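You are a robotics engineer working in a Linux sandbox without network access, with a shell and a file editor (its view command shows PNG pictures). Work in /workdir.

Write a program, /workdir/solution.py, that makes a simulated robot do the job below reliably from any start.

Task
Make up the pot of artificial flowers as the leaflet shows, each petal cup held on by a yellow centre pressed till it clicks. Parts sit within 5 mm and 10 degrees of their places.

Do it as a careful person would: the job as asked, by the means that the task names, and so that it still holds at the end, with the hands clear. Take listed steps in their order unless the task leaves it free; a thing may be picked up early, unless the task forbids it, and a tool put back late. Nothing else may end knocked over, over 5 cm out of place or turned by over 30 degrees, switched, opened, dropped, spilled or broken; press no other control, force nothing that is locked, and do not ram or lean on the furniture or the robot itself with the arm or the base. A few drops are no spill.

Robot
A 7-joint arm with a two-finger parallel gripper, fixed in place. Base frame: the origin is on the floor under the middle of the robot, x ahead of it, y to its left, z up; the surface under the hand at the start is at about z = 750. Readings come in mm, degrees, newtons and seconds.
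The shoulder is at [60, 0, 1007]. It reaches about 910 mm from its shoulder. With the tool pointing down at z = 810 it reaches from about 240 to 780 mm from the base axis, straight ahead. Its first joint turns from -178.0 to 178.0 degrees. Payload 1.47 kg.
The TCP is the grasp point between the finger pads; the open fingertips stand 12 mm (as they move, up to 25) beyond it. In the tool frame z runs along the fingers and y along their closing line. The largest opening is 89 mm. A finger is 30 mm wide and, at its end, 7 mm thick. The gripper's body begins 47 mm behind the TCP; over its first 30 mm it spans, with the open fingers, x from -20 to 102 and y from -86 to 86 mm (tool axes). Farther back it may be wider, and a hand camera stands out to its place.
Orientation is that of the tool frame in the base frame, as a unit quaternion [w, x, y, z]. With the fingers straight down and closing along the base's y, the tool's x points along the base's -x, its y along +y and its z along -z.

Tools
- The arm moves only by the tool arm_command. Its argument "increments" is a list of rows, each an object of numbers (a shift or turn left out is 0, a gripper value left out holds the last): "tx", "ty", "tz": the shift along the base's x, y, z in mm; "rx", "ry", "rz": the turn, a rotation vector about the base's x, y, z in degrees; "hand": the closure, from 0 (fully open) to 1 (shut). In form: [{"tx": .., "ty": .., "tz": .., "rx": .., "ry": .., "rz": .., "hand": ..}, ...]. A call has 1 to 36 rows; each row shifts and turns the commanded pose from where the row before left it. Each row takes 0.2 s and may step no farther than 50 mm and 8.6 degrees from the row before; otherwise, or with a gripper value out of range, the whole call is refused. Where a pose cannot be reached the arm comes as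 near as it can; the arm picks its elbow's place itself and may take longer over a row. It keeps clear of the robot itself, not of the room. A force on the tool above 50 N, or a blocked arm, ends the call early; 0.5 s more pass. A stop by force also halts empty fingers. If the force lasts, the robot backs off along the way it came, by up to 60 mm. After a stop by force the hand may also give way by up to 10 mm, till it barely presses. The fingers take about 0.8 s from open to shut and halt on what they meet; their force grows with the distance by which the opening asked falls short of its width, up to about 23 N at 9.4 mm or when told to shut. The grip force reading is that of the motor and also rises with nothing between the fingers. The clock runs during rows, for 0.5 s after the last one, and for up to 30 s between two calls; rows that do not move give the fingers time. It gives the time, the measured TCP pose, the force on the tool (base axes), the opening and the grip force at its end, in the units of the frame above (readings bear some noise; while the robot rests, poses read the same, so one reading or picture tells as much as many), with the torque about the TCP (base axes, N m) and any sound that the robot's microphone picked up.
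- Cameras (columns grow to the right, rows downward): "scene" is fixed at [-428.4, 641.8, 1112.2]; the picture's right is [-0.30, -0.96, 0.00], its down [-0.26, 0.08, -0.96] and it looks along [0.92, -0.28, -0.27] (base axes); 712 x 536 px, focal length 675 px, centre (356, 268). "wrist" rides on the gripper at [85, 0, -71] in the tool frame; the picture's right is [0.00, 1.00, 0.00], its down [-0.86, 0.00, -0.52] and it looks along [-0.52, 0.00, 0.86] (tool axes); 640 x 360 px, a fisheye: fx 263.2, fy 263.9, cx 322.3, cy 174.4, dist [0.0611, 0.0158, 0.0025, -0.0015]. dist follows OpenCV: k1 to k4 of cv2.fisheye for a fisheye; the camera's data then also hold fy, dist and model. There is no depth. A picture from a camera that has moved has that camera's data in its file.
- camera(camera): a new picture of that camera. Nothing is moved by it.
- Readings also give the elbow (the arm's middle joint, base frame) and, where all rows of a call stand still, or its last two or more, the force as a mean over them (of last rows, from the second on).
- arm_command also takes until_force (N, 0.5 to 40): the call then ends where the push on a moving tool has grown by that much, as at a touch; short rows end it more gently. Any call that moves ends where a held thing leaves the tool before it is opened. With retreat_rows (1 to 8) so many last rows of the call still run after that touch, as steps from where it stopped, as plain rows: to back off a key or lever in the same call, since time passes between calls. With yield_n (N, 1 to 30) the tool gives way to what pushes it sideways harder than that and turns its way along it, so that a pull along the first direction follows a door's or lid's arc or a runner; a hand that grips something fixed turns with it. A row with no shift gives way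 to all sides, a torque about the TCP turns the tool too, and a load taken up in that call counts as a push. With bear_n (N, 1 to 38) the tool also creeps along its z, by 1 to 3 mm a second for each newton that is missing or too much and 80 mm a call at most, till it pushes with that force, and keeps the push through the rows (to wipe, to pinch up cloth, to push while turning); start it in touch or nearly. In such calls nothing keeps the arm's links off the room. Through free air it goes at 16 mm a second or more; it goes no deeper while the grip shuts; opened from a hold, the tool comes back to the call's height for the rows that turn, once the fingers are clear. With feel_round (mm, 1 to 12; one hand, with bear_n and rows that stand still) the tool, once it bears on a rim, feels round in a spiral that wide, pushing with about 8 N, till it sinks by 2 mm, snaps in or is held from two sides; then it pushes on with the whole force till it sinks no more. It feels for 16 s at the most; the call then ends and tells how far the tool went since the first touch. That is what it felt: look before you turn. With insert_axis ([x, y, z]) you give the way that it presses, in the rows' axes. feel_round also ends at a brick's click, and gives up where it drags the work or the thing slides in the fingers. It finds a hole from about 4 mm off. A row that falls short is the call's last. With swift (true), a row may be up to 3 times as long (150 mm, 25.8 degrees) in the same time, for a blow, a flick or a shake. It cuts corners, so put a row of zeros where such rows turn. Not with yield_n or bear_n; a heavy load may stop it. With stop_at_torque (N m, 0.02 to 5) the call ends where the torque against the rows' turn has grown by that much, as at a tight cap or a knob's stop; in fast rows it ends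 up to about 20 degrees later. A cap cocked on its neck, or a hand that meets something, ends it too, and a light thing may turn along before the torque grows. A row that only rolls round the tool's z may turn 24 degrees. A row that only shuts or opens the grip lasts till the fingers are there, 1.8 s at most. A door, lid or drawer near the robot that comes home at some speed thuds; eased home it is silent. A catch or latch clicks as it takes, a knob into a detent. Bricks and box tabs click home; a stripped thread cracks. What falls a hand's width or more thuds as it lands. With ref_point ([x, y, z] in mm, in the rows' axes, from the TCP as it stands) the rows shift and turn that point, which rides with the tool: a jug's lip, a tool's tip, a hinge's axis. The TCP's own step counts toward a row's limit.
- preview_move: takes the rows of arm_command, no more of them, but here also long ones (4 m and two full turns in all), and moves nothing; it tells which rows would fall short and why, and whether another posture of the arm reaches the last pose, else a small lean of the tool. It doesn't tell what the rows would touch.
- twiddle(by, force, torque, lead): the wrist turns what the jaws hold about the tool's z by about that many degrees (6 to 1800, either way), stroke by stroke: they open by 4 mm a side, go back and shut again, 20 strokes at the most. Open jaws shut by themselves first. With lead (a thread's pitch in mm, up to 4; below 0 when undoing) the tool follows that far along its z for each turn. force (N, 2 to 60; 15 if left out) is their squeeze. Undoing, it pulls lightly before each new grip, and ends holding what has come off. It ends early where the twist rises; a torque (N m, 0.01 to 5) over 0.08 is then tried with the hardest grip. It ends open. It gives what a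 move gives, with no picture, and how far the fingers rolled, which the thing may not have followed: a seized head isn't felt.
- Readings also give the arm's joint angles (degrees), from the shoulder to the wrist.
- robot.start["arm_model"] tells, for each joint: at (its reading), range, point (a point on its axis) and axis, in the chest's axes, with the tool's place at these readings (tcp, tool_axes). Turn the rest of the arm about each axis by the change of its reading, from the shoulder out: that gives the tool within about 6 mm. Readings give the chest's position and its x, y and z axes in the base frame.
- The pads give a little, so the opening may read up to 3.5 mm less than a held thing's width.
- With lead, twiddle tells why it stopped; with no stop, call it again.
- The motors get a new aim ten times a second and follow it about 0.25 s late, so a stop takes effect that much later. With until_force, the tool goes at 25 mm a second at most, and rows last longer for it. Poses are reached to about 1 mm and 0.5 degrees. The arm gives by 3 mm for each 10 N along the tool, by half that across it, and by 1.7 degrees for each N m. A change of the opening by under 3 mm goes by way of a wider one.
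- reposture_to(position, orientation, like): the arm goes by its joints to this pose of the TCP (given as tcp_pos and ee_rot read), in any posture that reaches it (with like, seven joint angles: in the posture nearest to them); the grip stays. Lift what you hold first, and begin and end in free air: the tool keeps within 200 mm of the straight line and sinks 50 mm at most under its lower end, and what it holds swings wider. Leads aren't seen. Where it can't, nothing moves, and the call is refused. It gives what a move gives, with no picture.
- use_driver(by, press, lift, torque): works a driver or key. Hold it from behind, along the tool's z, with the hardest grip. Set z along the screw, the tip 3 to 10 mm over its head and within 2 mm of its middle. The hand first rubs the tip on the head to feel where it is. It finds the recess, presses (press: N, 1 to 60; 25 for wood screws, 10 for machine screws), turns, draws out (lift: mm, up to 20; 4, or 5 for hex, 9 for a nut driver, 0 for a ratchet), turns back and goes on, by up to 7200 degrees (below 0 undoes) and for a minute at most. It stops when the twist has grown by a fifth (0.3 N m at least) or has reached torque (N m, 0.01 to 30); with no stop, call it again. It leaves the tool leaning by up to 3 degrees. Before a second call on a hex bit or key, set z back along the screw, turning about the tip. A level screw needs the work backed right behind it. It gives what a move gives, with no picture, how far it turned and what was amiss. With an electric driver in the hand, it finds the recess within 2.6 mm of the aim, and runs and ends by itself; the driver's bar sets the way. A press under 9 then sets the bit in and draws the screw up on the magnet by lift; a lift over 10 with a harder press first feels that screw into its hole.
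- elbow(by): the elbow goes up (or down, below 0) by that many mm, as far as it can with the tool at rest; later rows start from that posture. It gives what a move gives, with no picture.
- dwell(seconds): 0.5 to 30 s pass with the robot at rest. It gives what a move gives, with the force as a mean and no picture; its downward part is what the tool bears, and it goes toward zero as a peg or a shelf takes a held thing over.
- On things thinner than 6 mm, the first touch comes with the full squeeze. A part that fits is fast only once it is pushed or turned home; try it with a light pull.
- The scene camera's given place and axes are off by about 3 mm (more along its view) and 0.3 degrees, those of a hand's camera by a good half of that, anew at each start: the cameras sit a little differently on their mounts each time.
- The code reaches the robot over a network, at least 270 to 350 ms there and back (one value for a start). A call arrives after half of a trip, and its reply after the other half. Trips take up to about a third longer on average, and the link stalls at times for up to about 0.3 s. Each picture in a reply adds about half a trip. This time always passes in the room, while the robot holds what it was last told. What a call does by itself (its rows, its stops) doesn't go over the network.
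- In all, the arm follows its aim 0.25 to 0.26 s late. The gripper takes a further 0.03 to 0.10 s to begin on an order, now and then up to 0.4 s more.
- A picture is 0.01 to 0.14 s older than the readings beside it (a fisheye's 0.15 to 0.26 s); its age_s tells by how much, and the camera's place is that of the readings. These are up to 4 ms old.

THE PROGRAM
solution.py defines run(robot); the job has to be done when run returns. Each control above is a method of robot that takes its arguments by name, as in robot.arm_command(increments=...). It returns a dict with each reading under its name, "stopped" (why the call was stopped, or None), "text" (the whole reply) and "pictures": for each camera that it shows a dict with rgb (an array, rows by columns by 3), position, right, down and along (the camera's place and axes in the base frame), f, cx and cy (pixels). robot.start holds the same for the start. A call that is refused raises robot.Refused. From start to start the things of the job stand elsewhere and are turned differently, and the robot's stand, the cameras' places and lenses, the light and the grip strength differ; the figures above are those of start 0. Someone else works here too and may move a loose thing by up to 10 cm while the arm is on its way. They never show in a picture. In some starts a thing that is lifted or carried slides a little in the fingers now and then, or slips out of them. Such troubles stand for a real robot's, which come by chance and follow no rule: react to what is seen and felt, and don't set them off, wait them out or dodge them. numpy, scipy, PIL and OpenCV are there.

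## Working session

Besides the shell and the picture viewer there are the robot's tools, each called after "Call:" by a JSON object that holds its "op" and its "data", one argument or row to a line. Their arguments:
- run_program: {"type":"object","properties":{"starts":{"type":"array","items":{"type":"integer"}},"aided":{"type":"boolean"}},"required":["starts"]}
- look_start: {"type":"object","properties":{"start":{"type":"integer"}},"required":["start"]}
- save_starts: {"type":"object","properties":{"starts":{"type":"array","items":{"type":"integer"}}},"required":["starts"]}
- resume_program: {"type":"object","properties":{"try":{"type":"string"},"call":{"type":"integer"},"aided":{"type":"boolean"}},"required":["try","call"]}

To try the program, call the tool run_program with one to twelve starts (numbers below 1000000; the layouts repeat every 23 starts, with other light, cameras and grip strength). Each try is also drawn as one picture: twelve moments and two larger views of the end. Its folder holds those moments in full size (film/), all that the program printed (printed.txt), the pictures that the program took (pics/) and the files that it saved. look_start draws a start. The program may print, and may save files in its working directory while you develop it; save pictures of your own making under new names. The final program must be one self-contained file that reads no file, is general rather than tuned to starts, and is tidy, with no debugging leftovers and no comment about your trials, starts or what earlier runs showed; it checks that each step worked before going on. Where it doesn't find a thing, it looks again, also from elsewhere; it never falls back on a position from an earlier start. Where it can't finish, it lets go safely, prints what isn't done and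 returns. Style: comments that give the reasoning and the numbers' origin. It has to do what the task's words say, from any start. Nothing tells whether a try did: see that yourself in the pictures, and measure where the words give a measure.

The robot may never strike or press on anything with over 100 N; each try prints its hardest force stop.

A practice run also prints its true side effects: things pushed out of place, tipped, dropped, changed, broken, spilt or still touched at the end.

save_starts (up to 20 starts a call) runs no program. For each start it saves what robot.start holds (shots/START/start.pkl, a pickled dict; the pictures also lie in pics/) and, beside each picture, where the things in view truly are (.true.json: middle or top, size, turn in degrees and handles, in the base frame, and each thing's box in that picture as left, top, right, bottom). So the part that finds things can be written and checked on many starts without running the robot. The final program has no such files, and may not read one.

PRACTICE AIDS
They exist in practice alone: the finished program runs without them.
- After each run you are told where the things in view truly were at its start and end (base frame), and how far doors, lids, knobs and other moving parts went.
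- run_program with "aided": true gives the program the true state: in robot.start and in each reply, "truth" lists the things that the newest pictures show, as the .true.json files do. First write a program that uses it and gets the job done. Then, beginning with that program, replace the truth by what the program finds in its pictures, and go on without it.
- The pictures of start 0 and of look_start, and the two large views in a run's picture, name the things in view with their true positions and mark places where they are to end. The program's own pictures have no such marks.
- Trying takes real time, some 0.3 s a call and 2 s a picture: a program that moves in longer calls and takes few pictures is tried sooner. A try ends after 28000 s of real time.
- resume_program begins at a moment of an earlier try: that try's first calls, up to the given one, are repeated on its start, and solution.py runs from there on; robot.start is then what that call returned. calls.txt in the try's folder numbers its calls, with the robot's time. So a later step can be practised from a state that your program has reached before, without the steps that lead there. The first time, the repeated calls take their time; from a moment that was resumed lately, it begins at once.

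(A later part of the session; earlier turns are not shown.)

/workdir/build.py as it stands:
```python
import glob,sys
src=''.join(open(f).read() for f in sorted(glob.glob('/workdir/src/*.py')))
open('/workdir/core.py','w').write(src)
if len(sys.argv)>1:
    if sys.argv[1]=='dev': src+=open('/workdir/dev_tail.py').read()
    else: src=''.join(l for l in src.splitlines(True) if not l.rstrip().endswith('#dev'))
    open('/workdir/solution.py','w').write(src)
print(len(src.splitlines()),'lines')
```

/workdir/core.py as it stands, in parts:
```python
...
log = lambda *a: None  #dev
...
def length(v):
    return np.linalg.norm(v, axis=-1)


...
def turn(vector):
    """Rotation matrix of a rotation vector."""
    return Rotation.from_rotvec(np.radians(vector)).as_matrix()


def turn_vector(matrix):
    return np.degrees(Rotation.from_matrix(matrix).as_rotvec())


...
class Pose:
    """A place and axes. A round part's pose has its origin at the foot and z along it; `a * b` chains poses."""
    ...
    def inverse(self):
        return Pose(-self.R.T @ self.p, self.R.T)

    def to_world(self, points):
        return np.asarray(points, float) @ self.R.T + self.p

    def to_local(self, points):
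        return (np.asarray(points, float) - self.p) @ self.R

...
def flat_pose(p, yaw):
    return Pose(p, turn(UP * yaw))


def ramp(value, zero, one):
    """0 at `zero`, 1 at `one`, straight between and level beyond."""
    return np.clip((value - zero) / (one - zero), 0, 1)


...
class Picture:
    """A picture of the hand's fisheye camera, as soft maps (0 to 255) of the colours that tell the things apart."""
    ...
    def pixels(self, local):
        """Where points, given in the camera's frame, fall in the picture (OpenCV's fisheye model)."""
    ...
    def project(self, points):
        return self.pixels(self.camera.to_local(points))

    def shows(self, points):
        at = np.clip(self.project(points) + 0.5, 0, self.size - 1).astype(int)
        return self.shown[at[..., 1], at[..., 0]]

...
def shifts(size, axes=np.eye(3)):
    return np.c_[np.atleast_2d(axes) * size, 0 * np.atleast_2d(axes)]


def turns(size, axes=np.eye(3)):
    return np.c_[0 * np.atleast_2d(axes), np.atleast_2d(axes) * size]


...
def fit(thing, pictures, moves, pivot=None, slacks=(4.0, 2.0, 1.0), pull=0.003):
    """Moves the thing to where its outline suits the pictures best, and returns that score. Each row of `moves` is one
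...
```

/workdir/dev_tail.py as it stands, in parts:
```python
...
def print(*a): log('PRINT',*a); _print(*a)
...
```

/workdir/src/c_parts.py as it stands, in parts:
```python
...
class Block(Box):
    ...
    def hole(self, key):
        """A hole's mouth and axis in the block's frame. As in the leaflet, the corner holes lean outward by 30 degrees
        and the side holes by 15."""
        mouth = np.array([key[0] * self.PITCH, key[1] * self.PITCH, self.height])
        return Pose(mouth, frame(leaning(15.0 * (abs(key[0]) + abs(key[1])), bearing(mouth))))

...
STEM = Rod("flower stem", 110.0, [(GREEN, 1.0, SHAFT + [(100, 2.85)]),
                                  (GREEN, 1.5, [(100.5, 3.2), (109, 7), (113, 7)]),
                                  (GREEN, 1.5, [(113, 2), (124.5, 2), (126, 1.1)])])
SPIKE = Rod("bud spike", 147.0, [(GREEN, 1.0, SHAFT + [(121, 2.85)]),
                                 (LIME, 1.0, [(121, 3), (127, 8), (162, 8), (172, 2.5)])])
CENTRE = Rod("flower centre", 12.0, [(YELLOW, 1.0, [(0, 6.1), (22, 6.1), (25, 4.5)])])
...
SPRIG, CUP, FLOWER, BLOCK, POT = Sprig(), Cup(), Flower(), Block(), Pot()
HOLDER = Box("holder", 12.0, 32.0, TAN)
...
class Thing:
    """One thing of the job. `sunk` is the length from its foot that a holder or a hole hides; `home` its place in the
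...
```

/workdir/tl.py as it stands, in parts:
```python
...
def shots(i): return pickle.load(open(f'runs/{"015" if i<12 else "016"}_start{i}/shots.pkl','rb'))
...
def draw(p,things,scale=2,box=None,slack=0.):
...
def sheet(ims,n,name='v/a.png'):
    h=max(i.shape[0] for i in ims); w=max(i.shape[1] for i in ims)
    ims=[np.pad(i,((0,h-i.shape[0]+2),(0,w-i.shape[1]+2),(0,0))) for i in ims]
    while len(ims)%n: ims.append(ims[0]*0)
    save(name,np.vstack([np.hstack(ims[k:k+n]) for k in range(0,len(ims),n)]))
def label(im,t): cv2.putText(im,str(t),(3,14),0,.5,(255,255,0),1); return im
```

```bash
cd /workdir && sed -n 270,335p src/g_worker.py; sed -n 1,14p src/h_job.py; cat runs/020_start7/log.txt | cut -c1-260 | tail -60
```

```text
            turned = turn(pose.z * wrap(pose.yaw - bearing(turned @ now.R[:, 0]), kind.symmetry)) @ turned
        return Pose(pose.p - turned @ tool.R @ in_hand.p, turned @ tool.R)

    def grasp(self, thing, tool, hold, pictures):
        """Takes a thing and lifts it clear. A last picture from 45 mm off shows whether it is still there."""
        arm = self.arm
        arm.grip(hold.width + hold.play)
        self.travel(tool.moved(-tool.z * 45))
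        if not self.refit(thing, pictures + [self.picture()], 0.5):
            self.scene.things.remove(thing)
            raise Setback(f"the {thing.kind.name} is no longer where it was")
        tool = self.aligned(thing.kind, tool, hold.pose, thing.pose)
        self.failed_grasps.append(tool)
        near = tool.moved(-tool.z * 4)
        if not arm.feel(tool.moved(-tool.z * 38), 4, 3) or not arm.feel(near, 3, 3):
            raise Setback(f"a finger met something on its way to the {thing.kind.name}")
        arm.settle(near, hold.pinch, tool.z, 0.9)
        if not arm.feel(tool, 1, 3) and length(arm.pose.p - tool.p) > 2:
            raise Setback(f"a finger met something beside the {thing.kind.name}")
        arm.grip(0)
        log("grasp", hold.name, "width", arm.opening, "force", arm.force, "err", arm.pose.p - tool.p)  #dev
        if abs(arm.opening - hold.width) > 4:
            arm.grip(hold.width + hold.play)
            raise Setback(f"the fingers missed the {thing.kind.name}")
        self.failed_grasps.pop()
        self.held, self.hold, arm.holding = thing, hold, True
        # Shutting centres the part between the pads.
        seen = arm.pose.inverse() * thing.pose
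        pinched = seen.along((hold.pinch - seen.p) @ seen.z)
        self.in_hand = seen.moved([0, -pinched[1], 0])
        out, rise = (thing.pose.z, thing.sunk + 12) if thing.sunk else (UP, 20)
        if not arm.feel(arm.aim.moved(out * rise), 4, 8):
            raise Setback(f"the {thing.kind.name} is caught")
        thing.sunk = 0.0

    def measure_held(self, picture):
        """Fits the held part in a picture. The camera lies in the plane between the pads, so of a slide in that plane
        it sees only part; the rest is taken to be as small as may be."""
        tool, thing = picture.tool, self.held
        x, y, z = tool.R.T
        sideways = np.cross(y, (tool * self.in_hand).z)
        tries = []
        for size in (1.0, 4.0):
            moves = np.r_[shifts(0.8 * size, [x, z]), turns(1.5 * size, y), shifts(0.4, y), turns(1.2, sideways)]
            if not thing.kind.round:
                moves = np.r_[moves, turns(1.5, z)]
            tries.append(Thing(thing.kind, tool * self.in_hand))
            fit(tries[-1], [picture], moves, tool.to_world(self.hold.pinch), (2 + 2 * size, 2.0, 1.0))
        best = tries[1] if tries[1].score > tries[0].score + 0.08 else tries[0]
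        now = tool.inverse() * best.pose
        log("held", best, "foot", now.p - self.in_hand.p, "turn", angle(now.z, self.in_hand.z), [t.score for t in tries])  #dev
        if best.score < 0.2:
            return False
        self.in_hand = now
        return True

    def release(self, play):
        """Opens by `play`, and draws the fingers off along the part and back."""
        arm, thing = self.arm, self.held
        thing.pose = arm.pose * self.in_hand
        self.held, arm.holding = None, False
        arm.grip(arm.opening + play)
        away = unit(thing.pose.z * (thing.tilt < 45) - arm.aim.z)
        arm.follow(leg(arm.aim, arm.aim.moved(away * 40), 6, 5))


# ---------------------------------------------------------------------------------------------------------- the job

COUNTS = {POT: 1, BLOCK: 1, HOLDER: 9, SPRIG: 4, STEM: 4, SPIKE: 1, CUP: 4, CENTRE: 4}
# The leaflet's steps: each kind, and the block's holes that its parts go into or stand over.
STEPS = [(BLOCK, Block.MIDDLE), (SPRIG, Block.CORNERS), (STEM, Block.SIDES), (CUP, Block.SIDES),
         (CENTRE, Block.SIDES), (SPIKE, Block.MIDDLE)]
NEEDS = {CUP: STEM, CENTRE: CUP}
# For each kind: its way from the first touch to its seat, the push that tells a stop, and how far the fingers open.
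FITS = {BLOCK: (16.0, 7.0, 8.0), SPRIG: (29.0, 4.0, 10.0), STEM: (28.0, 4.0, 12.0), SPIKE: (28.0, 4.0, 12.0),
        CUP: (15.0, 2.5, 10.0), CENTRE: (9.0, 3.0, 4.5)}


c100 p13 refit <sprig [368.7 278.7 776.9] t71.8 b-42 s0.92> moved [0.1 -1.8 1.6] scores (0.92 0.91 0.92 0.92)
c100 p13 refit <sprig [519.4 447.4 768.0] t83.3 b68 s0.82> moved [-0.2 0.0 -0.3] scores (0.78 0.80 0.89 0.84)
c100 p13 refit <sprig [664.5 -36.0 768.3] t82.4 b2 s0.72> moved [0.7 -1.1 1.2] scores (0.57 0.70 0.78 0.84)
c100 p13 refit <spike [567.9 -52.7 848.7] t0.7 b109 s0.71> moved [0.0 -0.8 0.3] scores (0.76 0.88 0.67 0.51)
c100 p13 refit <stem [582.5 282.9 825.1] t1.2 b2 s0.74> moved [0.3 -0.8 -0.4] scores (0.69 0.84 0.74 0.63)
c100 p13 refit <stem [582.6 228.6 825.6] t0.9 b-63 s0.85> moved [-0.3 -0.9 -0.5] scores (0.71 0.87 0.90 0.93)
c100 p13 refit <stem [582.4 338.5 825.3] t1.5 b-38 s0.68> moved [0.4 -0.3 -0.3] scores (0.63 0.70 0.75 0.67)
c100 p13 refit <stem [582.1 392.7 825.7] t1.5 b-58 s0.46> moved [-0.0 0.8 -0.3] scores (0.48 0.46 0.30 0.87)
c100 p13 refit <cup [395.9 30.0 770.9] t3.0 b-44 s0.75> moved [-0.2 -1.0 0.8] scores (0.80 0.75 0.74 0.71)
c100 p13 refit <cup [477.4 2.2 771.0] t1.6 b-110 s0.72> moved [-0.1 -1.0 0.3] scores (0.79 0.68 0.69 0.73)
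c100 p13 refit <cup [336.5 -119.7 771.0] t4.6 b-19 s0.70> moved [-0.3 -0.7 1.8] scores (0.60 0.78 0.72 0.70)
c100 p13 refit <cup [474.7 -82.2 770.4] t3.1 b-55 s0.68> moved [-0.4 -0.9 0.8] scores (0.74 0.59 0.68 0.71)
c100 p13 refit <centre [506.3 -141.0 771.9] t0.0 b0 s0.97> moved [0.1 -1.1 -0.1] scores (0.97 0.99 0.97 0.94)
c100 p13 refit <centre [429.1 -197.1 772.4] t0.0 b0 s0.97> moved [-0.3 -1.1 0.5] scores (0.97 0.99 0.93 0.97)
c100 p13 refit <centre [366.4 -236.5 765.0] t0.0 b0 s0.93> moved [-0.4 -0.8 1.4] scores (0.89 0.99 0.84 1.00)
c100 p13 refit <centre [592.4 -141.2 770.7] t0.0 b0 s0.82> moved [-0.5 -0.8 0.2] scores (0.50 0.91 0.92 0.96)
c100 p13 stock <pot [506.9 108.1 792.2] t0.0 b-0 s0.97> <block [334.6 138.2 775.5] t0.0 b46 s0.94> <holder [483.4 233.0 775.3] t0.0 b2 s0.98> <holder [383.2 323.0 775.5] t0.0 b87 s0.94> <holder [567.6 -52.6 775.1] t0.0 b90 s0.91> <holder [383.3 233.6 775.0] t0
c100 p13 == stem block (0 0)
c107 p14 refit <block [334.8 138.1 775.6] t0.0 b46 s0.94> moved [0.2 -0.1 0.0] scores (0.94)
c107 p14 fetch <block [334.8 138.1 775.6] t0.0 b46 s0.94> cost 0.08 (0.20)
c115 p15 refit <block [334.7 138.2 775.7] t0.0 b46 s0.94> moved [-0.1 0.1 0.1] scores (0.94 0.95)
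c119 p15 grasp (28 0 0 6 14) width 57.90 force [-0.2 1.3 0.4] err [-1.3 0.5 1.4]
c126 p16 held <block [335.3 137.3 795.1] t0.9 b46 s0.92> foot [0.6 0.1 -0.3] turn 1.01 (0.92 0.92)
c140 p18 track <pot [507.6 107.6 792.2] t0.0 b0 s0.74> [0.7 -0.5 0.0] 0.49
c140 p18 held <block [504.9 109.4 856.9] t1.3 b-0 s0.83> foot [-0.6 0.6 0.1] turn 1.22 (0.83 0.83)
c149 p18 push stem block foot [0.6 0.6 -0.2] force [-1.3 0.1 3.9] None ()
c157 p19 track <block [507.4 107.7 820.2] t0.0 b0 s0.76> [-0.2 0.1 0.0] 0.17
c157 p19 == leaf sprig (1 1)
c164 p20 refit <sprig [445.8 306.5 773.3] t72.8 b93 s0.96> moved [-2.5 -0.9 -1.9] scores (0.96)
c164 p20 fetch <sprig [445.8 306.5 773.3] t72.8 b93 s0.96> cost 1.07 (0.80 inf inf inf)
c172 p21 refit <sprig [446.1 306.8 773.6] t74.7 b94 s0.95> moved [1.7 -0.0 1.9] scores (0.92 0.97)
c177 p21 grasp (95 45 7 7 14) width 11.70 force [0.3 0.0 0.1] err [-0.2 -0.3 0.1]
c184 p22 held <sprig [446.4 305.9 791.0] t73.2 b95 s0.89> foot [-0.8 -0.4 3.1] turn 1.52 (0.89 0.88)
c191 p23 track <block [506.5 107.1 820.2] t0.0 b-0 s0.60> [-0.9 -0.6 0.0] -0.38
c191 p23 held <sprig [552.9 155.6 898.8] t27.5 b44 s0.75> foot [-3.9 0.9 2.7] turn 2.51 (0.75 0.75)
c197 p23 push leaf sprig foot [-1.4 -0.5 21.4] force [0.3 -0.8 0.9] stopped in row 15: the force on the tool changed by as much as was asked; the commanded pose now lies on the row's line, as far along as the tool got ()
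c200 p24 track <block [505.5 106.3 820.2] t0.0 b0 s0.61> [-1.0 -0.8 0.0] 0.23
c200 p24 held <sprig [553.7 154.6 899.2] t27.7 b45 s0.74> foot [-3.6 -0.3 2.6] turn 2.23 (0.74 0.76)
c204 p24 push leaf sprig foot [-0.3 0.3 18.8] force [0.2 0.5 -0.1] stopped in row 17: the force on the tool changed by as much as was asked; the commanded pose now lies on the row's line, as far along as the tool got ()
c212 p25 track <block [505.5 106.1 820.2] t0.0 b-0 s0.56> [-0.0 -0.1 0.0] -0.08
c212 p25 held <sprig [552.2 154.8 899.9] t26.5 b45 s0.76> foot [-5.4 0.1 3.4] turn 3.41 (0.76 0.75)
c216 p25 push leaf sprig foot [-0.4 -0.4 7.9] force [0.5 0.6 -0.6] stopped in row 27: the force on the tool changed by as much as was asked; the commanded pose now lies on the row's line, as far along as the tool got ()
c224 p26 track <block [505.8 106.0 820.2] t0.0 b-2 s0.58> [0.3 -0.2 0.0] -1.84
c224 p26 held <sprig [553.5 154.6 898.2] t26.0 b44 s0.67> foot [-5.9 0.5 4.2] turn 4.10 (0.67 0.70)
c227 p26 push leaf sprig foot [-1.1 1.1 -2.6] force [0.0 0.6 2.0] None ()
c235 p27 track <block [505.8 106.6 820.2] t0.0 b-1 s0.69> [0.0 0.6 0.0] 0.98
c235 p27 check <sprig [535.1 131.9 858.1] t27.9 b37 s0.04> 3.99
c235 p27 == leaf sprig (-1 1)
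c243 p28 refit <sprig [367.7 279.4 776.8] t70.7 b-42 s0.98> moved [-1.2 -0.1 -1.1] scores (0.98)
c243 p28 fetch <sprig [367.7 279.4 776.8] t70.7 b-42 s0.98> cost inf (inf inf inf)
c243 p28 PRINT leaf sprig: the leaf sprig cannot be grasped where it is
c244 p28 == leaf sprig (-1 1)
c251 p29 refit <sprig [367.6 279.4 777.0] t70.5 b-41 s0.98> moved [-0.1 -0.1 0.0] scores (0.98)
c251 p29 fetch <sprig [367.6 279.4 777.0] t70.5 b-41 s0.98> cost inf (inf inf inf)
c251 p29 PRINT leaf sprig: the leaf sprig cannot be grasped where it is
c252 p29 == leaf sprig (-1 1)
c259 p30 refit <sprig [367.8 279.6 777.4] t70.0 b-41 s0.98> moved [0.1 -0.1 0.0] scores (0.98)
c259 p30 fetch <sprig [367.8 279.6 777.4] t70.0 b-41 s0.98> cost inf (inf inf inf)
c259 p30 PRINT leaf sprig: the leaf sprig cannot be grasped where it is
c260 p30 END cpu 12 real 606
```

View /workdir/start0/pics/000_scene.png

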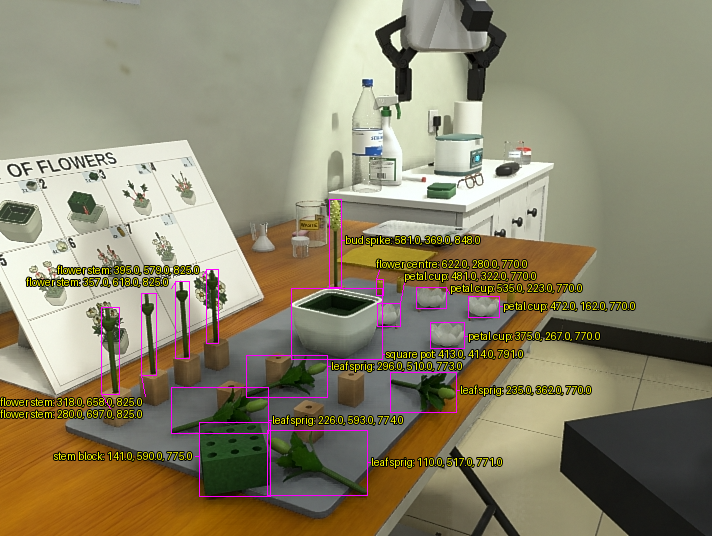

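```bash
cd /workdir && cat > rl.py <<'EOF'
from tl import *
KINDS={k.name:k for k in (POT,BLOCK,HOLDER,SPRIG,STEM,SPIKE,CUP,CENTRE)}
def load(run):
    out=[]
    with open(f'runs/{run}/shots.pkl','rb') as f:
        while True:
            try: out.append(pickle.load(f))
            except EOFError: return out
def P(d):
    d=dict(d); d['rgb']=cv2.imdecode(d['png'],1)
    return Picture(d,Pose(d['tcp'],d['R']),d['w'],d['white'],Pose(*d['mount']))
def T(d):
    out=[]
    for n,p,R,sunk,home in d['things']:
        t=Thing(KINDS[n],Pose(p,R),sunk=sunk); t.home=home; out.append(t)
    return out
EOF
python build.py && python - <<'EOF'
from rl import *
S=load('020_start7')
ims=[]
for i in (22,23,24,25,26,27):
    p=P(S[i]); th=[t for t in T(S[i]) if t.kind in (SPRIG,BLOCK)]
    im=draw(p,th,2)[100:720,340:940]
    ims.append(label(np.ascontiguousarray(im),i))
sheet(ims,3)
EOF
```

```text
1589 lines
```

View /workdir/v/a.png

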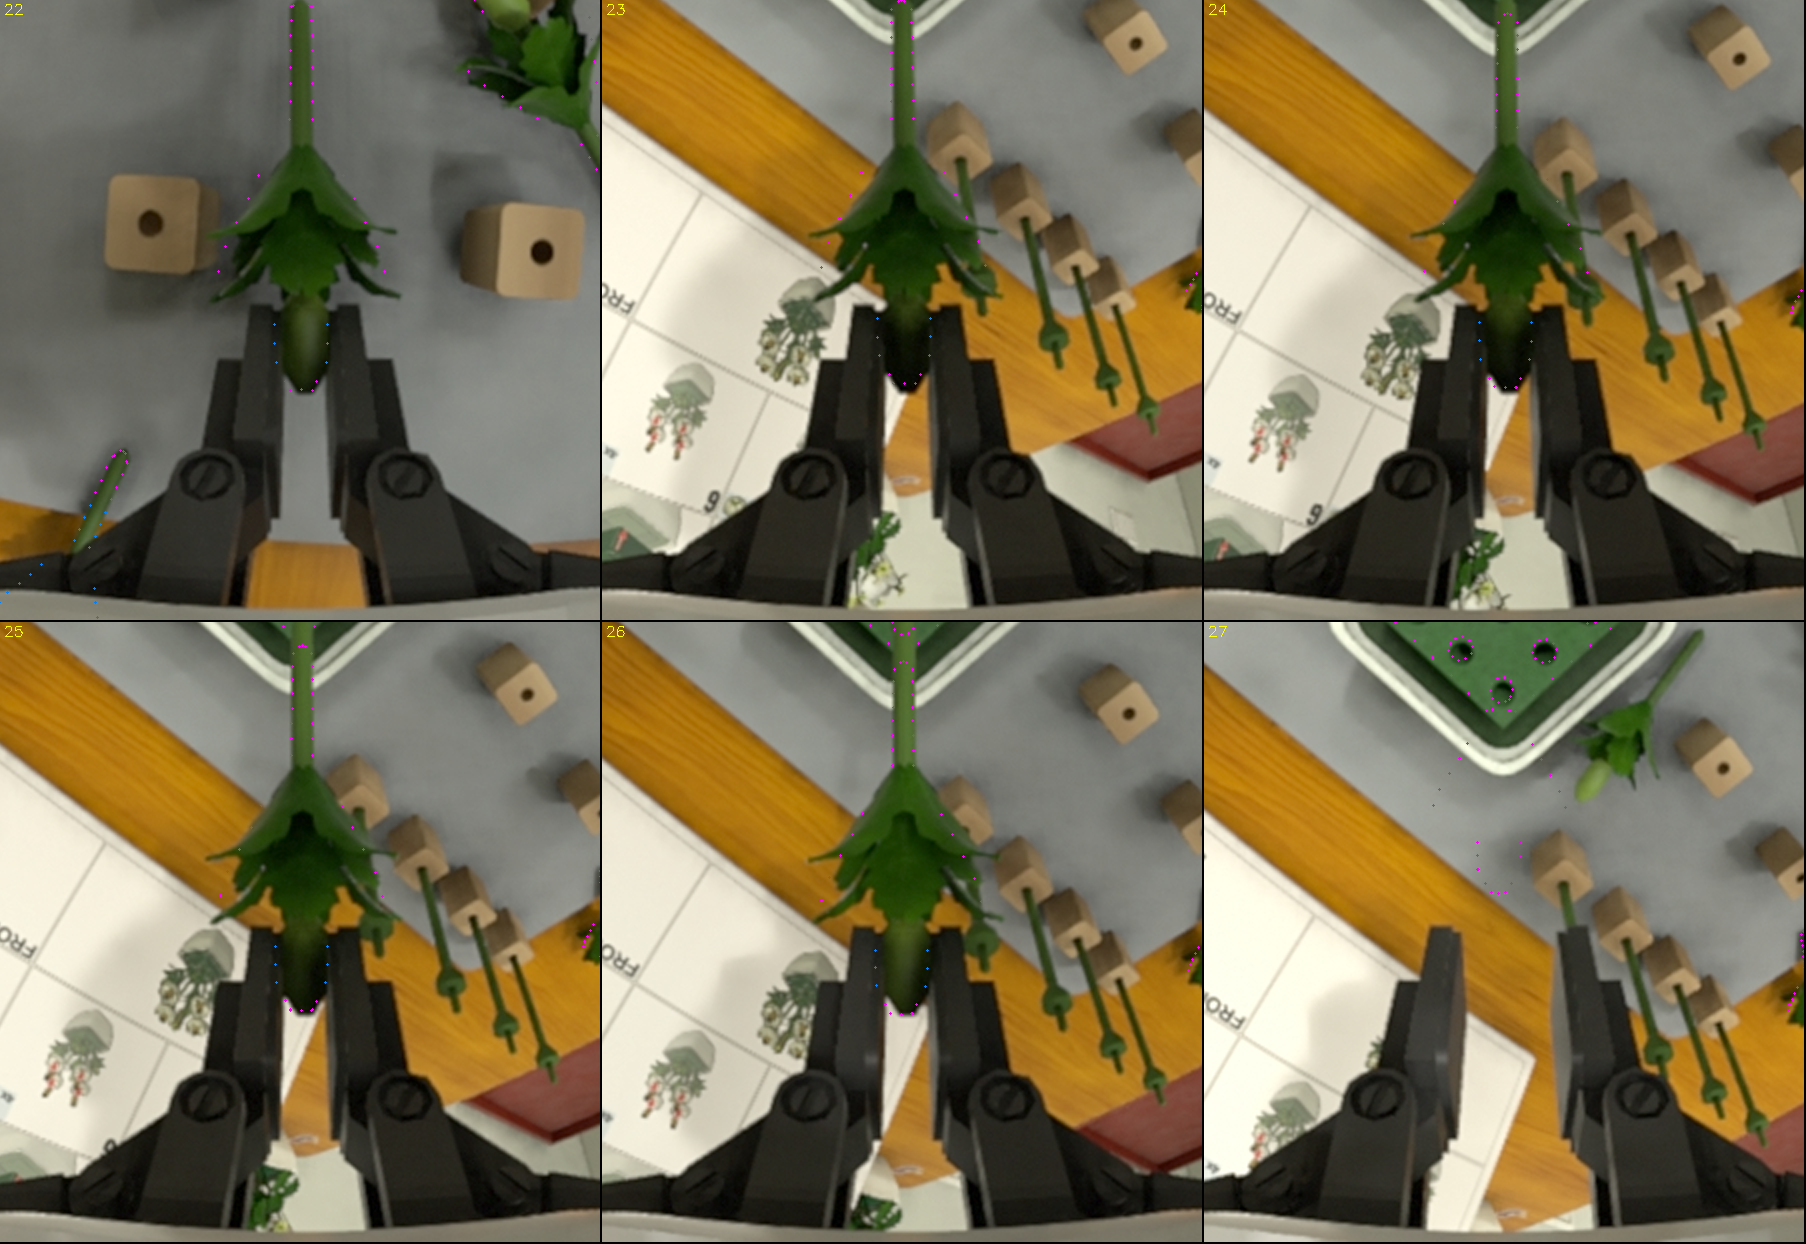

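```bash
cd /workdir && for i in 0 1 2 3 4 5 6 7 8 9 10 11; do echo $i $(stat -c '%y' runs/015_start$i/calls.txt | cut -c12-19) $(ls -tr --time-style=+%T -l runs/015_start$i/pics | sed -n 2p | awk '{print $6}') $(tail -1 runs/015_start$i/calls.txt | cut -c1-60); done; cat runs/020_start7/calls.txt | cut -c1-110 | sed -n 100,240p
python - <<'EOF'
from rl import *
S=load('020_start7')
ims=[]
for i in (18,19,22,23):
    p=P(S[i]); th=[t for t in T(S[i]) if t.kind in (SPRIG,BLOCK,POT)]
    im=draw(p,th,2)[:480,240:1040]
    ims.append(label(np.ascontiguousarray(im),i))
sheet(ims,2)
EOF
```

```text
0 00:00:00 00:00:00 20 32.5 s camera
1 00:00:00 00:00:00 20 35.8 s camera
2 00:00:00 00:00:00 20 36.6 s camera
3 00:00:00 00:00:00 20 36.0 s camera
4 00:00:00 00:00:00 20 33.1 s camera
5 00:00:00 00:00:00 20 32.5 s camera
6 00:00:00 00:00:00 20 34.0 s camera
7 00:00:00 00:00:00 20 35.8 s camera
8 00:00:00 00:00:00 20 32.6 s camera
9 00:00:00 00:00:00 20 32.6 s camera
10 00:00:00 00:00:00 20 32.9 s camera
11 00:00:00 00:00:00 20 35.1 s camera
100 137.0 s dwell
101 141.3 s arm_command
102 141.7 s camera
103 143.3 s dwell
104 143.7 s camera
105 145.2 s dwell
106 145.6 s camera
107 147.2 s dwell
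108 148.8 s arm_command
109 150.9 s arm_command
110 151.3 s camera
111 152.8 s dwell
112 153.2 s camera
113 154.8 s dwell
114 155.2 s camera
115 156.9 s dwell
116 158.4 s arm_command
117 161.7 s arm_command
118 163.4 s arm_command
119 165.5 s arm_command
120 167.4 s arm_command
121 167.8 s camera
122 169.3 s dwell
123 169.7 s camera
124 171.3 s dwell
125 171.6 s camera
126 173.1 s dwell
127 175.8 s arm_command
128 176.1 s camera
129 177.9 s dwell
130 178.2 s camera
131 179.8 s dwell
132 180.2 s camera
133 181.7 s dwell
134 184.3 s arm_command
135 184.6 s camera
136 186.2 s dwell
137 186.6 s camera
138 188.1 s dwell
139 188.5 s camera
140 190.1 s dwell
141 192.3 s arm_command
142 193.4 s arm_command
143 194.5 s arm_command
144 195.6 s arm_command
145 196.7 s arm_command
146 197.7 s arm_command
147 198.8 s arm_command
148 199.9 s arm_command
149 205.2 s arm_command
150 206.6 s arm_command
151 209.7 s arm_command
152 210.1 s camera
153 211.7 s dwell
154 212.1 s camera
155 213.6 s dwell
156 213.9 s camera
157 215.5 s dwell
158 221.2 s arm_command
159 221.5 s camera
160 223.1 s dwell
161 223.5 s camera
162 225.0 s dwell
163 225.4 s camera
164 227.0 s dwell
165 228.6 s arm_command
166 233.8 s arm_command
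167 234.1 s camera
168 235.6 s dwell
169 236.1 s camera
170 237.7 s dwell
171 238.2 s camera
172 239.8 s dwell
173 241.3 s arm_command
174 244.6 s arm_command
175 245.7 s arm_command
176 247.4 s arm_command
177 248.9 s arm_command
178 250.8 s arm_command
179 251.2 s camera
180 252.7 s dwell
181 253.2 s camera
182 254.7 s dwell
183 255.1 s camera
184 256.7 s dwell
185 261.7 s arm_command
186 262.1 s camera
187 263.6 s dwell
188 264.0 s camera
189 265.6 s dwell
190 266.0 s camera
191 267.6 s dwell
192 269.7 s arm_command
193 270.8 s arm_command
194 271.9 s arm_command
195 272.9 s arm_command
196 274.0 s arm_command
197 278.0 s arm_command
198 280.3 s arm_command
199 281.7 s arm_command
200 282.1 s camera
201 284.5 s arm_command
202 285.6 s arm_command
203 286.7 s arm_command
204 290.9 s arm_command
205 293.4 s arm_command
206 294.8 s arm_command
207 295.2 s camera
208 296.8 s dwell
209 297.2 s camera
210 298.7 s dwell
211 299.1 s camera
212 300.7 s dwell
213 302.8 s arm_command
214 303.9 s arm_command
215 305.0 s arm_command
216 311.5 s arm_command
217 314.8 s arm_command
218 316.0 s arm_command
219 316.4 s camera
220 317.9 s dwell
221 318.2 s camera
222 319.8 s dwell
223 320.1 s camera
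224 321.7 s dwell
225 323.9 s arm_command
226 325.2 s arm_command
227 333.1 s arm_command
228 334.6 s arm_command
229 337.8 s arm_command
230 338.1 s camera
231 339.7 s dwell
232 340.2 s camera
233 341.8 s dwell
234 342.1 s camera
235 343.7 s dwell
236 352.3 s arm_command
237 355.4 s arm_command
238 355.8 s camera
239 357.3 s dwell
240 357.7 s camera
```

View /workdir/v/a.png

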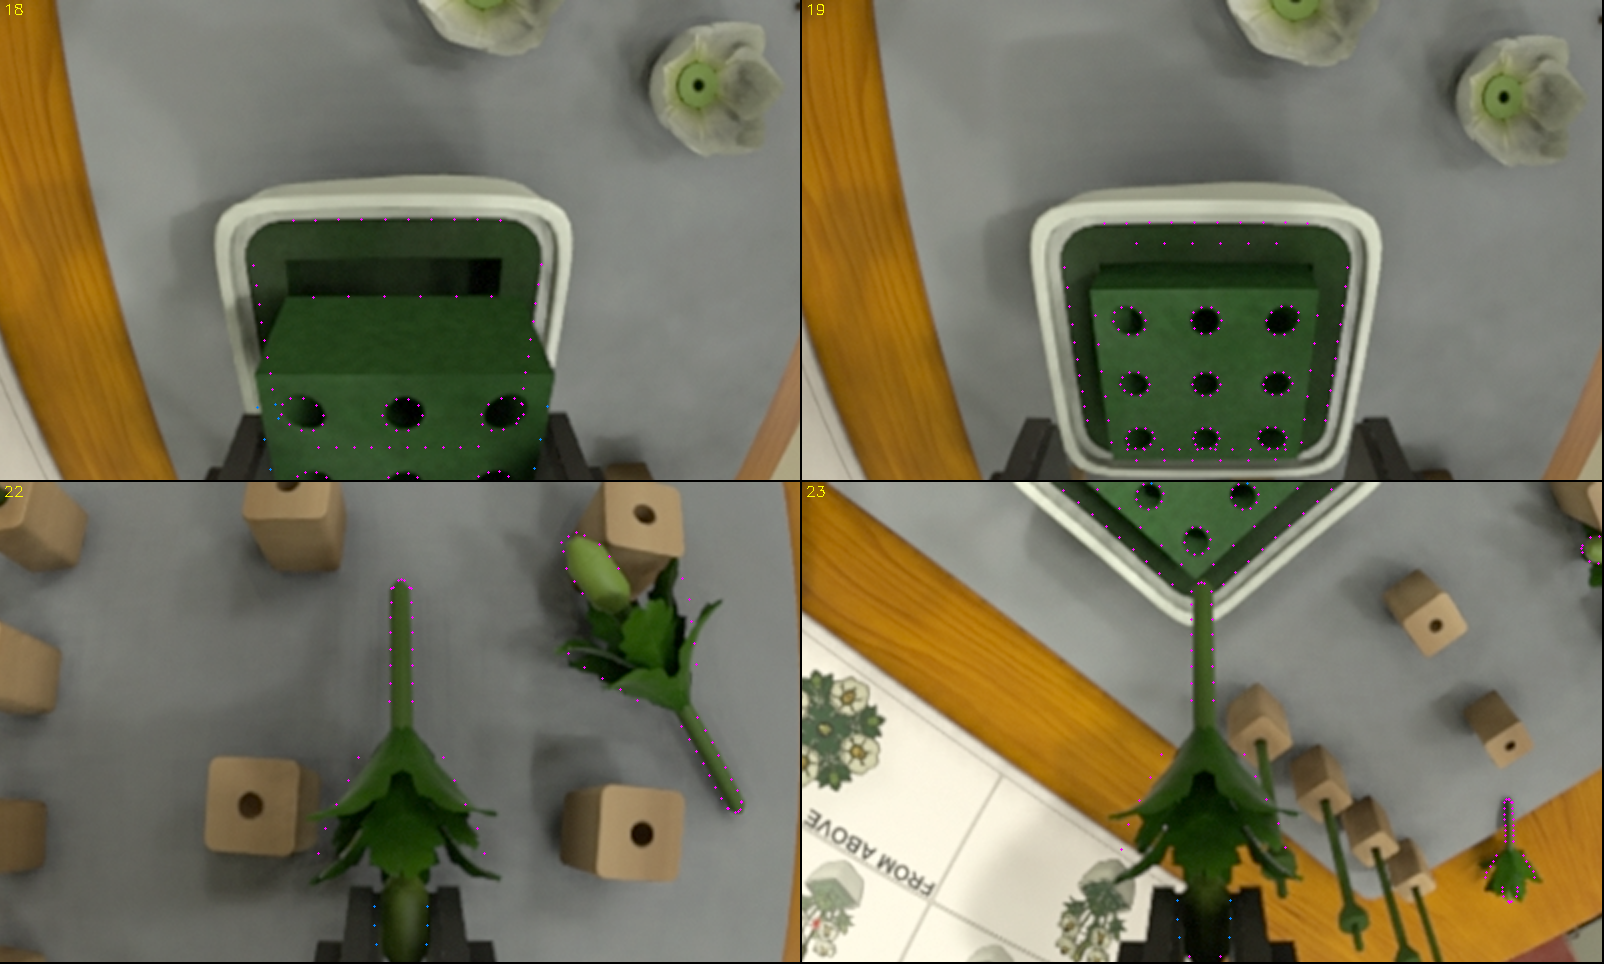

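```bash
cd /workdir && python - <<'EOF'
from rl import *
S=load('020_start7')
for i,d in enumerate(S):
    t=Pose(d['tcp'],d['R']); g=Pose(d['position'],np.array([d['right'],d['down'],d['along']]).T)
    l=t.inverse()*g
    print(i,l.p.round(2),turn_vector(l.R).round(2),d.get('age_s'))
print(S[0].keys())
import pickle
st=pickle.load(open('shots/7/start.pkl','rb')); print({k:v for k,v in st.items() if k not in('pictures','text','arm_model')}); print({k:v for k,v in st['pictures']['wrist'].items() if k!='rgb'})
EOF
ls runs/020_start7/pics | head -20; ls runs/020_start7/pics | wc -l
```

```text
0 [ 84.76  -0.31 -71.54] [-24.32 -24.45  87.64] 0.227
1 [ 84.77  -0.4  -71.61] [-24.47 -24.44  87.61] 0.224
2 [ 84.89  -0.1  -71.88] [-24.48 -24.43  87.62] 0.214
3 [ 84.9   -0.4  -71.66] [-24.48 -24.45  87.62] 0.218
4 [ 84.85  -0.4  -71.79] [-24.49 -24.44  87.62] 0.216
5 [ 84.84  -0.1  -72.01] [-24.49 -24.44  87.62] 0.206
6 [ 84.59  -0.6  -71.69] [-24.49 -24.45  87.63] 0.227
7 [ 84.95  -0.2  -71.52] [-24.48 -24.44  87.61] 0.207
8 [ 84.94  -0.2  -71.75] [-24.48 -24.44  87.62] 0.218
9 [ 84.47  -0.3  -71.37] [-24.42 -24.53  87.63] 0.233
10 [ 85.83  -1.02 -71.35] [-24.4  -24.39  87.54] 0.228
11 [ 84.37  -0.66 -71.26] [-24.4  -24.44  87.61] 0.215
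12 [ 84.76   0.58 -71.86] [-24.42 -24.45  87.67] 0.206
13 [ 84.98   0.57 -71.55] [-24.53 -24.48  87.55] 0.226
14 [ 84.53   0.52 -71.4 ] [-24.43 -24.54  87.57] 0.228
15 [ 84.15   0.41 -71.4 ] [-24.4  -24.4   87.57] 0.207
16 [ 84.16   0.12 -71.4 ] [-24.37 -24.42  87.55] 0.233
17 [ 84.33   0.68 -71.65] [-24.39 -24.31  87.69] 0.22
18 [ 84.71   0.7  -71.42] [-24.42 -24.49  87.6 ] 0.204
19 [ 84.7    0.72 -71.66] [-24.42 -24.39  87.62] 0.219
20 [ 8.385e+01 -8.000e-02 -7.155e+01] [-24.3  -24.39  87.55] 0.22
21 [ 85.28   0.55 -71.8 ] [-24.37 -24.28  87.57] 0.213
22 [ 84.97   0.68 -71.5 ] [-24.41 -24.36  87.55] 0.234
23 [ 85.27   0.89 -71.65] [-24.36 -24.36  87.67] 0.219
24 [ 85.61   0.64 -71.64] [-24.37 -24.41  87.61] 0.211
25 [ 85.36   0.66 -71.49] [-24.39 -24.44  87.67] 0.205
26 [ 85.32   0.94 -71.32] [-24.4  -24.35  87.65] 0.212
27 [ 85.21   0.79 -71.55] [-24.37 -24.36  87.63] 0.231
28 [ 85.09  -1.1  -71.15] [-24.34 -24.4   87.53] 0.205
29 [ 84.69  -0.94 -71.37] [-24.33 -24.38  87.65] 0.211
30 [ 84.91  -0.75 -71.51] [-24.33 -24.38  87.64] 0.233
dict_keys(['position', 'right', 'down', 'along', 'f', 'cx', 'cy', 'fy', 'dist', 'model', 'age_s', 'tcp', 'R', 'w', 'white', 'mount', 'truth', 'png', 'things'])
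{'stopped': None, 'clock': 0.0, 'tcp_pos': [419.9, -28.1, 1078.9], 'ee_rot': [0.0, 0.0, 1.0, 0.0], 'wrist_force': [0.2, 0.0, -0.3], 'moment': [-0.04, 0.03, 0.02], 'width': 88.8, 'grasp_force': 0.0, 'joint angles': [-78.3, -44.4, 49.3, 118.6, 32.1, 93.3, 143.5], 'elbow': [62.5, 184.7, 1240.3], 'chest position': [0.0, 0.1, 1007.0], 'chest axes': [[1.0, -0.0002, 0.0], [0.0002, 1.0, 0.0], [0.0, 0.0, 1.0]]}
{'position': array([ 334.2,  -27.7, 1150.4]), 'right': array([1.3e-03, 1.0e+00, 6.0e-04]), 'down': array([ 0.8563, -0.0014,  0.5166]), 'along': array([ 5.166e-01, -1.000e-04, -8.563e-01]), 'f': 263.2, 'cx': 322.3, 'cy': 174.4, 'fy': 263.9, 'dist': array([ 0.0611,  0.0158,  0.0025, -0.0015]), 'model': 'fisheye', 'age_s': 0.225}
000_scene.json
000_scene.png
000_wrist.json
000_wrist.png
005_wrist.json
005_wrist.png
007_wrist.json
007_wrist.png
009_wrist.json
009_wrist.png
013_wrist.json
013_wrist.png
016_wrist.json
016_wrist.png
018_wrist.json
018_wrist.png
022_wrist.json
022_wrist.png
024_wrist.json
024_wrist.png
186
```

```bash
cd /workdir && cat > t_cal.py <<'EOF'
from rl import *
S=load('020_start7')
block=[t for t in T(S[15]) if t.kind is BLOCK][0]
mouths=np.array([BLOCK.hole(k).p for k in Block.CORNERS+Block.SIDES])
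seen=[]
for i in range(0,16):
    p=P(S[i])
    if not p.shows(block.middle) or length(p.camera.p-block.middle)>400: continue
    a=Thing(BLOCK,block.pose)
    s=fit(a,[p],np.r_[shifts(3),turns(1.5)],slacks=(4.,2.,1.2,1.,1.),pull=.001)
    print(i,round(s,2),length(p.camera.p-block.middle).round())
    if s>.6: seen.append((p,p.project(a.pose.to_world(mouths))))
nominal=Pose([85,0,-71.5],turn([-24.42,-24.42,87.6]))
for mode in (0,1,.5):
    def errors(g):
        m=Pose(g[:3],turn(g[3:6])); pts=flat_pose(block.pose.p+g[6:9],block.pose.yaw+g[9]).to_world(mouths)
        off=[]
        for p,px in seen:
            a,b=p.given,p.tool*nominal
            c=Pose(a.p+(b.p-a.p)*mode,turn(turn_vector(b.R@a.R.T)*mode)@a.R)
            off.append(p.pixels((c*m).to_local(pts))-px)
        errors.off=np.array(off)
        return np.r_[np.ravel(off)/.3,g[:3]/2,g[3:6]/.2]
    r=least_squares(errors,np.full(10,.01),jac='3-point',loss='soft_l1',diff_step=.1,x_scale=1)
    errors(r.x)
    print(mode,r.x.round(2),np.sqrt(np.mean(errors.off**2)).round(3)); print(errors.off.mean(1).round(2).T)
EOF
python t_cal.py
```

```text
2 0.95 304.0
3 0.97 321.0
9 0.91 150.0
10 0.87 151.0
11 0.89 150.0
12 0.95 150.0
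13 0.93 151.0
14 0.95 131.0
15 0.96 153.0
0 [-0.26 -1.5  -0.95 -0.31  0.22  0.11 -0.04  0.02  0.27 -0.07] 0.273
[[-0.1   0.23 -0.16  0.07 -0.09  0.34 -0.2   0.05 -0.02]
 [ 0.   -0.02 -0.1   0.12  0.21 -0.01 -0.07  0.19 -0.33]]
1 [-0.44 -1.86 -0.66 -0.27  0.25  0.17  0.95 -0.07 -0.35 -0.11] 0.241
[[-0.    0.07  0.12 -0.02 -0.15  0.01  0.09 -0.05 -0.14]
 [-0.02 -0.    0.06 -0.12  0.05  0.08  0.01  0.16 -0.2 ]]
0.5 [-0.34 -1.68 -0.8  -0.29  0.23  0.14  0.46 -0.02 -0.04 -0.09] 0.243
[[-0.05  0.15 -0.02  0.03 -0.12  0.16 -0.06 -0.01 -0.09]
 [-0.01 -0.01 -0.02  0.01  0.14  0.04 -0.03  0.17 -0.26]]
```

```bash
cd /workdir && ls runs/ runs/01[0-2]_start7 runs/00[89]_start7 | head -90; python - <<'EOF'
from rl import *
S=load('020_start7')
def olive(p,white):
    logs = np.log(cv2.GaussianBlur(p.rgb.astype(np.float32), (0, 0), 0.6) / np.float32(white) + 3)
    red, blue = logs[..., 0] - logs[..., 1], logs[..., 2] - logs[..., 1]
    return red,blue,ramp(blue-red,-.05,-.4)*ramp(red,.05,-.12)
ims=[]
for i in (22,23,26):
    p=P(S[i]); r,b,o=olive(p,S[i]['white'])
    g=p.maps[:360]
    box=(slice(0,260),slice(230,420))
    for m in (p.rgb,np.dstack([g]*3),np.dstack([(o*255).astype(np.uint8)]*3)):
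        ims.append(cv2.resize(m[box],None,fx=2,fy=2,interpolation=cv2.INTER_CUBIC))
    if i==23:
        for name,(u,v) in dict(stalk=(321,60),stalk2=(321,100),block=(310,20),insert=(290,30),leaf=(335,140),bud=(322,215)).items(): print(name,p.rgb[v,u],r[v-1:v+2,u-1:u+2].mean().round(2),b[v-1:v+2,u-1:u+2].mean().round(2))
sheet(ims[:6],6)
EOF
```

```text
runs/:
003_start7
004_start7
005_start7
006_start7
007_start7
008_start7
009_start7
010_start7
011_start7
012_start7
013_start2
014_start0
014_start1
015_start0
015_start1
015_start10
015_start11
015_start2
015_start3
015_start4
015_start5
015_start6
015_start7
015_start8
015_start9
016_start12
016_start13
016_start14
016_start15
016_start16
016_start17
016_start18
016_start19
016_start20
016_start21
016_start22
017_start3
018_start3
019_start3
019_start7
020_start7

runs/008_start7:
calls.txt
film
film.png
pics
printed.txt
shots.pkl
solution.py

runs/009_start7:
calls.txt
film
film.png
pics
printed.txt
shots.pkl
solution.py

runs/010_start7:
calls.txt
film
film.png
pics
printed.txt
shots.pkl
solution.py

runs/011_start7:
calls.txt
film
film.png
pics
printed.txt
shots.pkl
solution.py

runs/012_start7:
calls.txt
film
film.png
pics
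printed.txt
shots.pkl
solution.py
stalk [44 64 20] -0.34 -1.01
stalk2 [39 57 17] -0.34 -1.05
block [46 79 38] -0.49 -0.62
insert [12 20  8] -0.41 -0.7
leaf [33 51 22] -0.36 -0.68
bud [10 15  1] -0.3 -1.37
```

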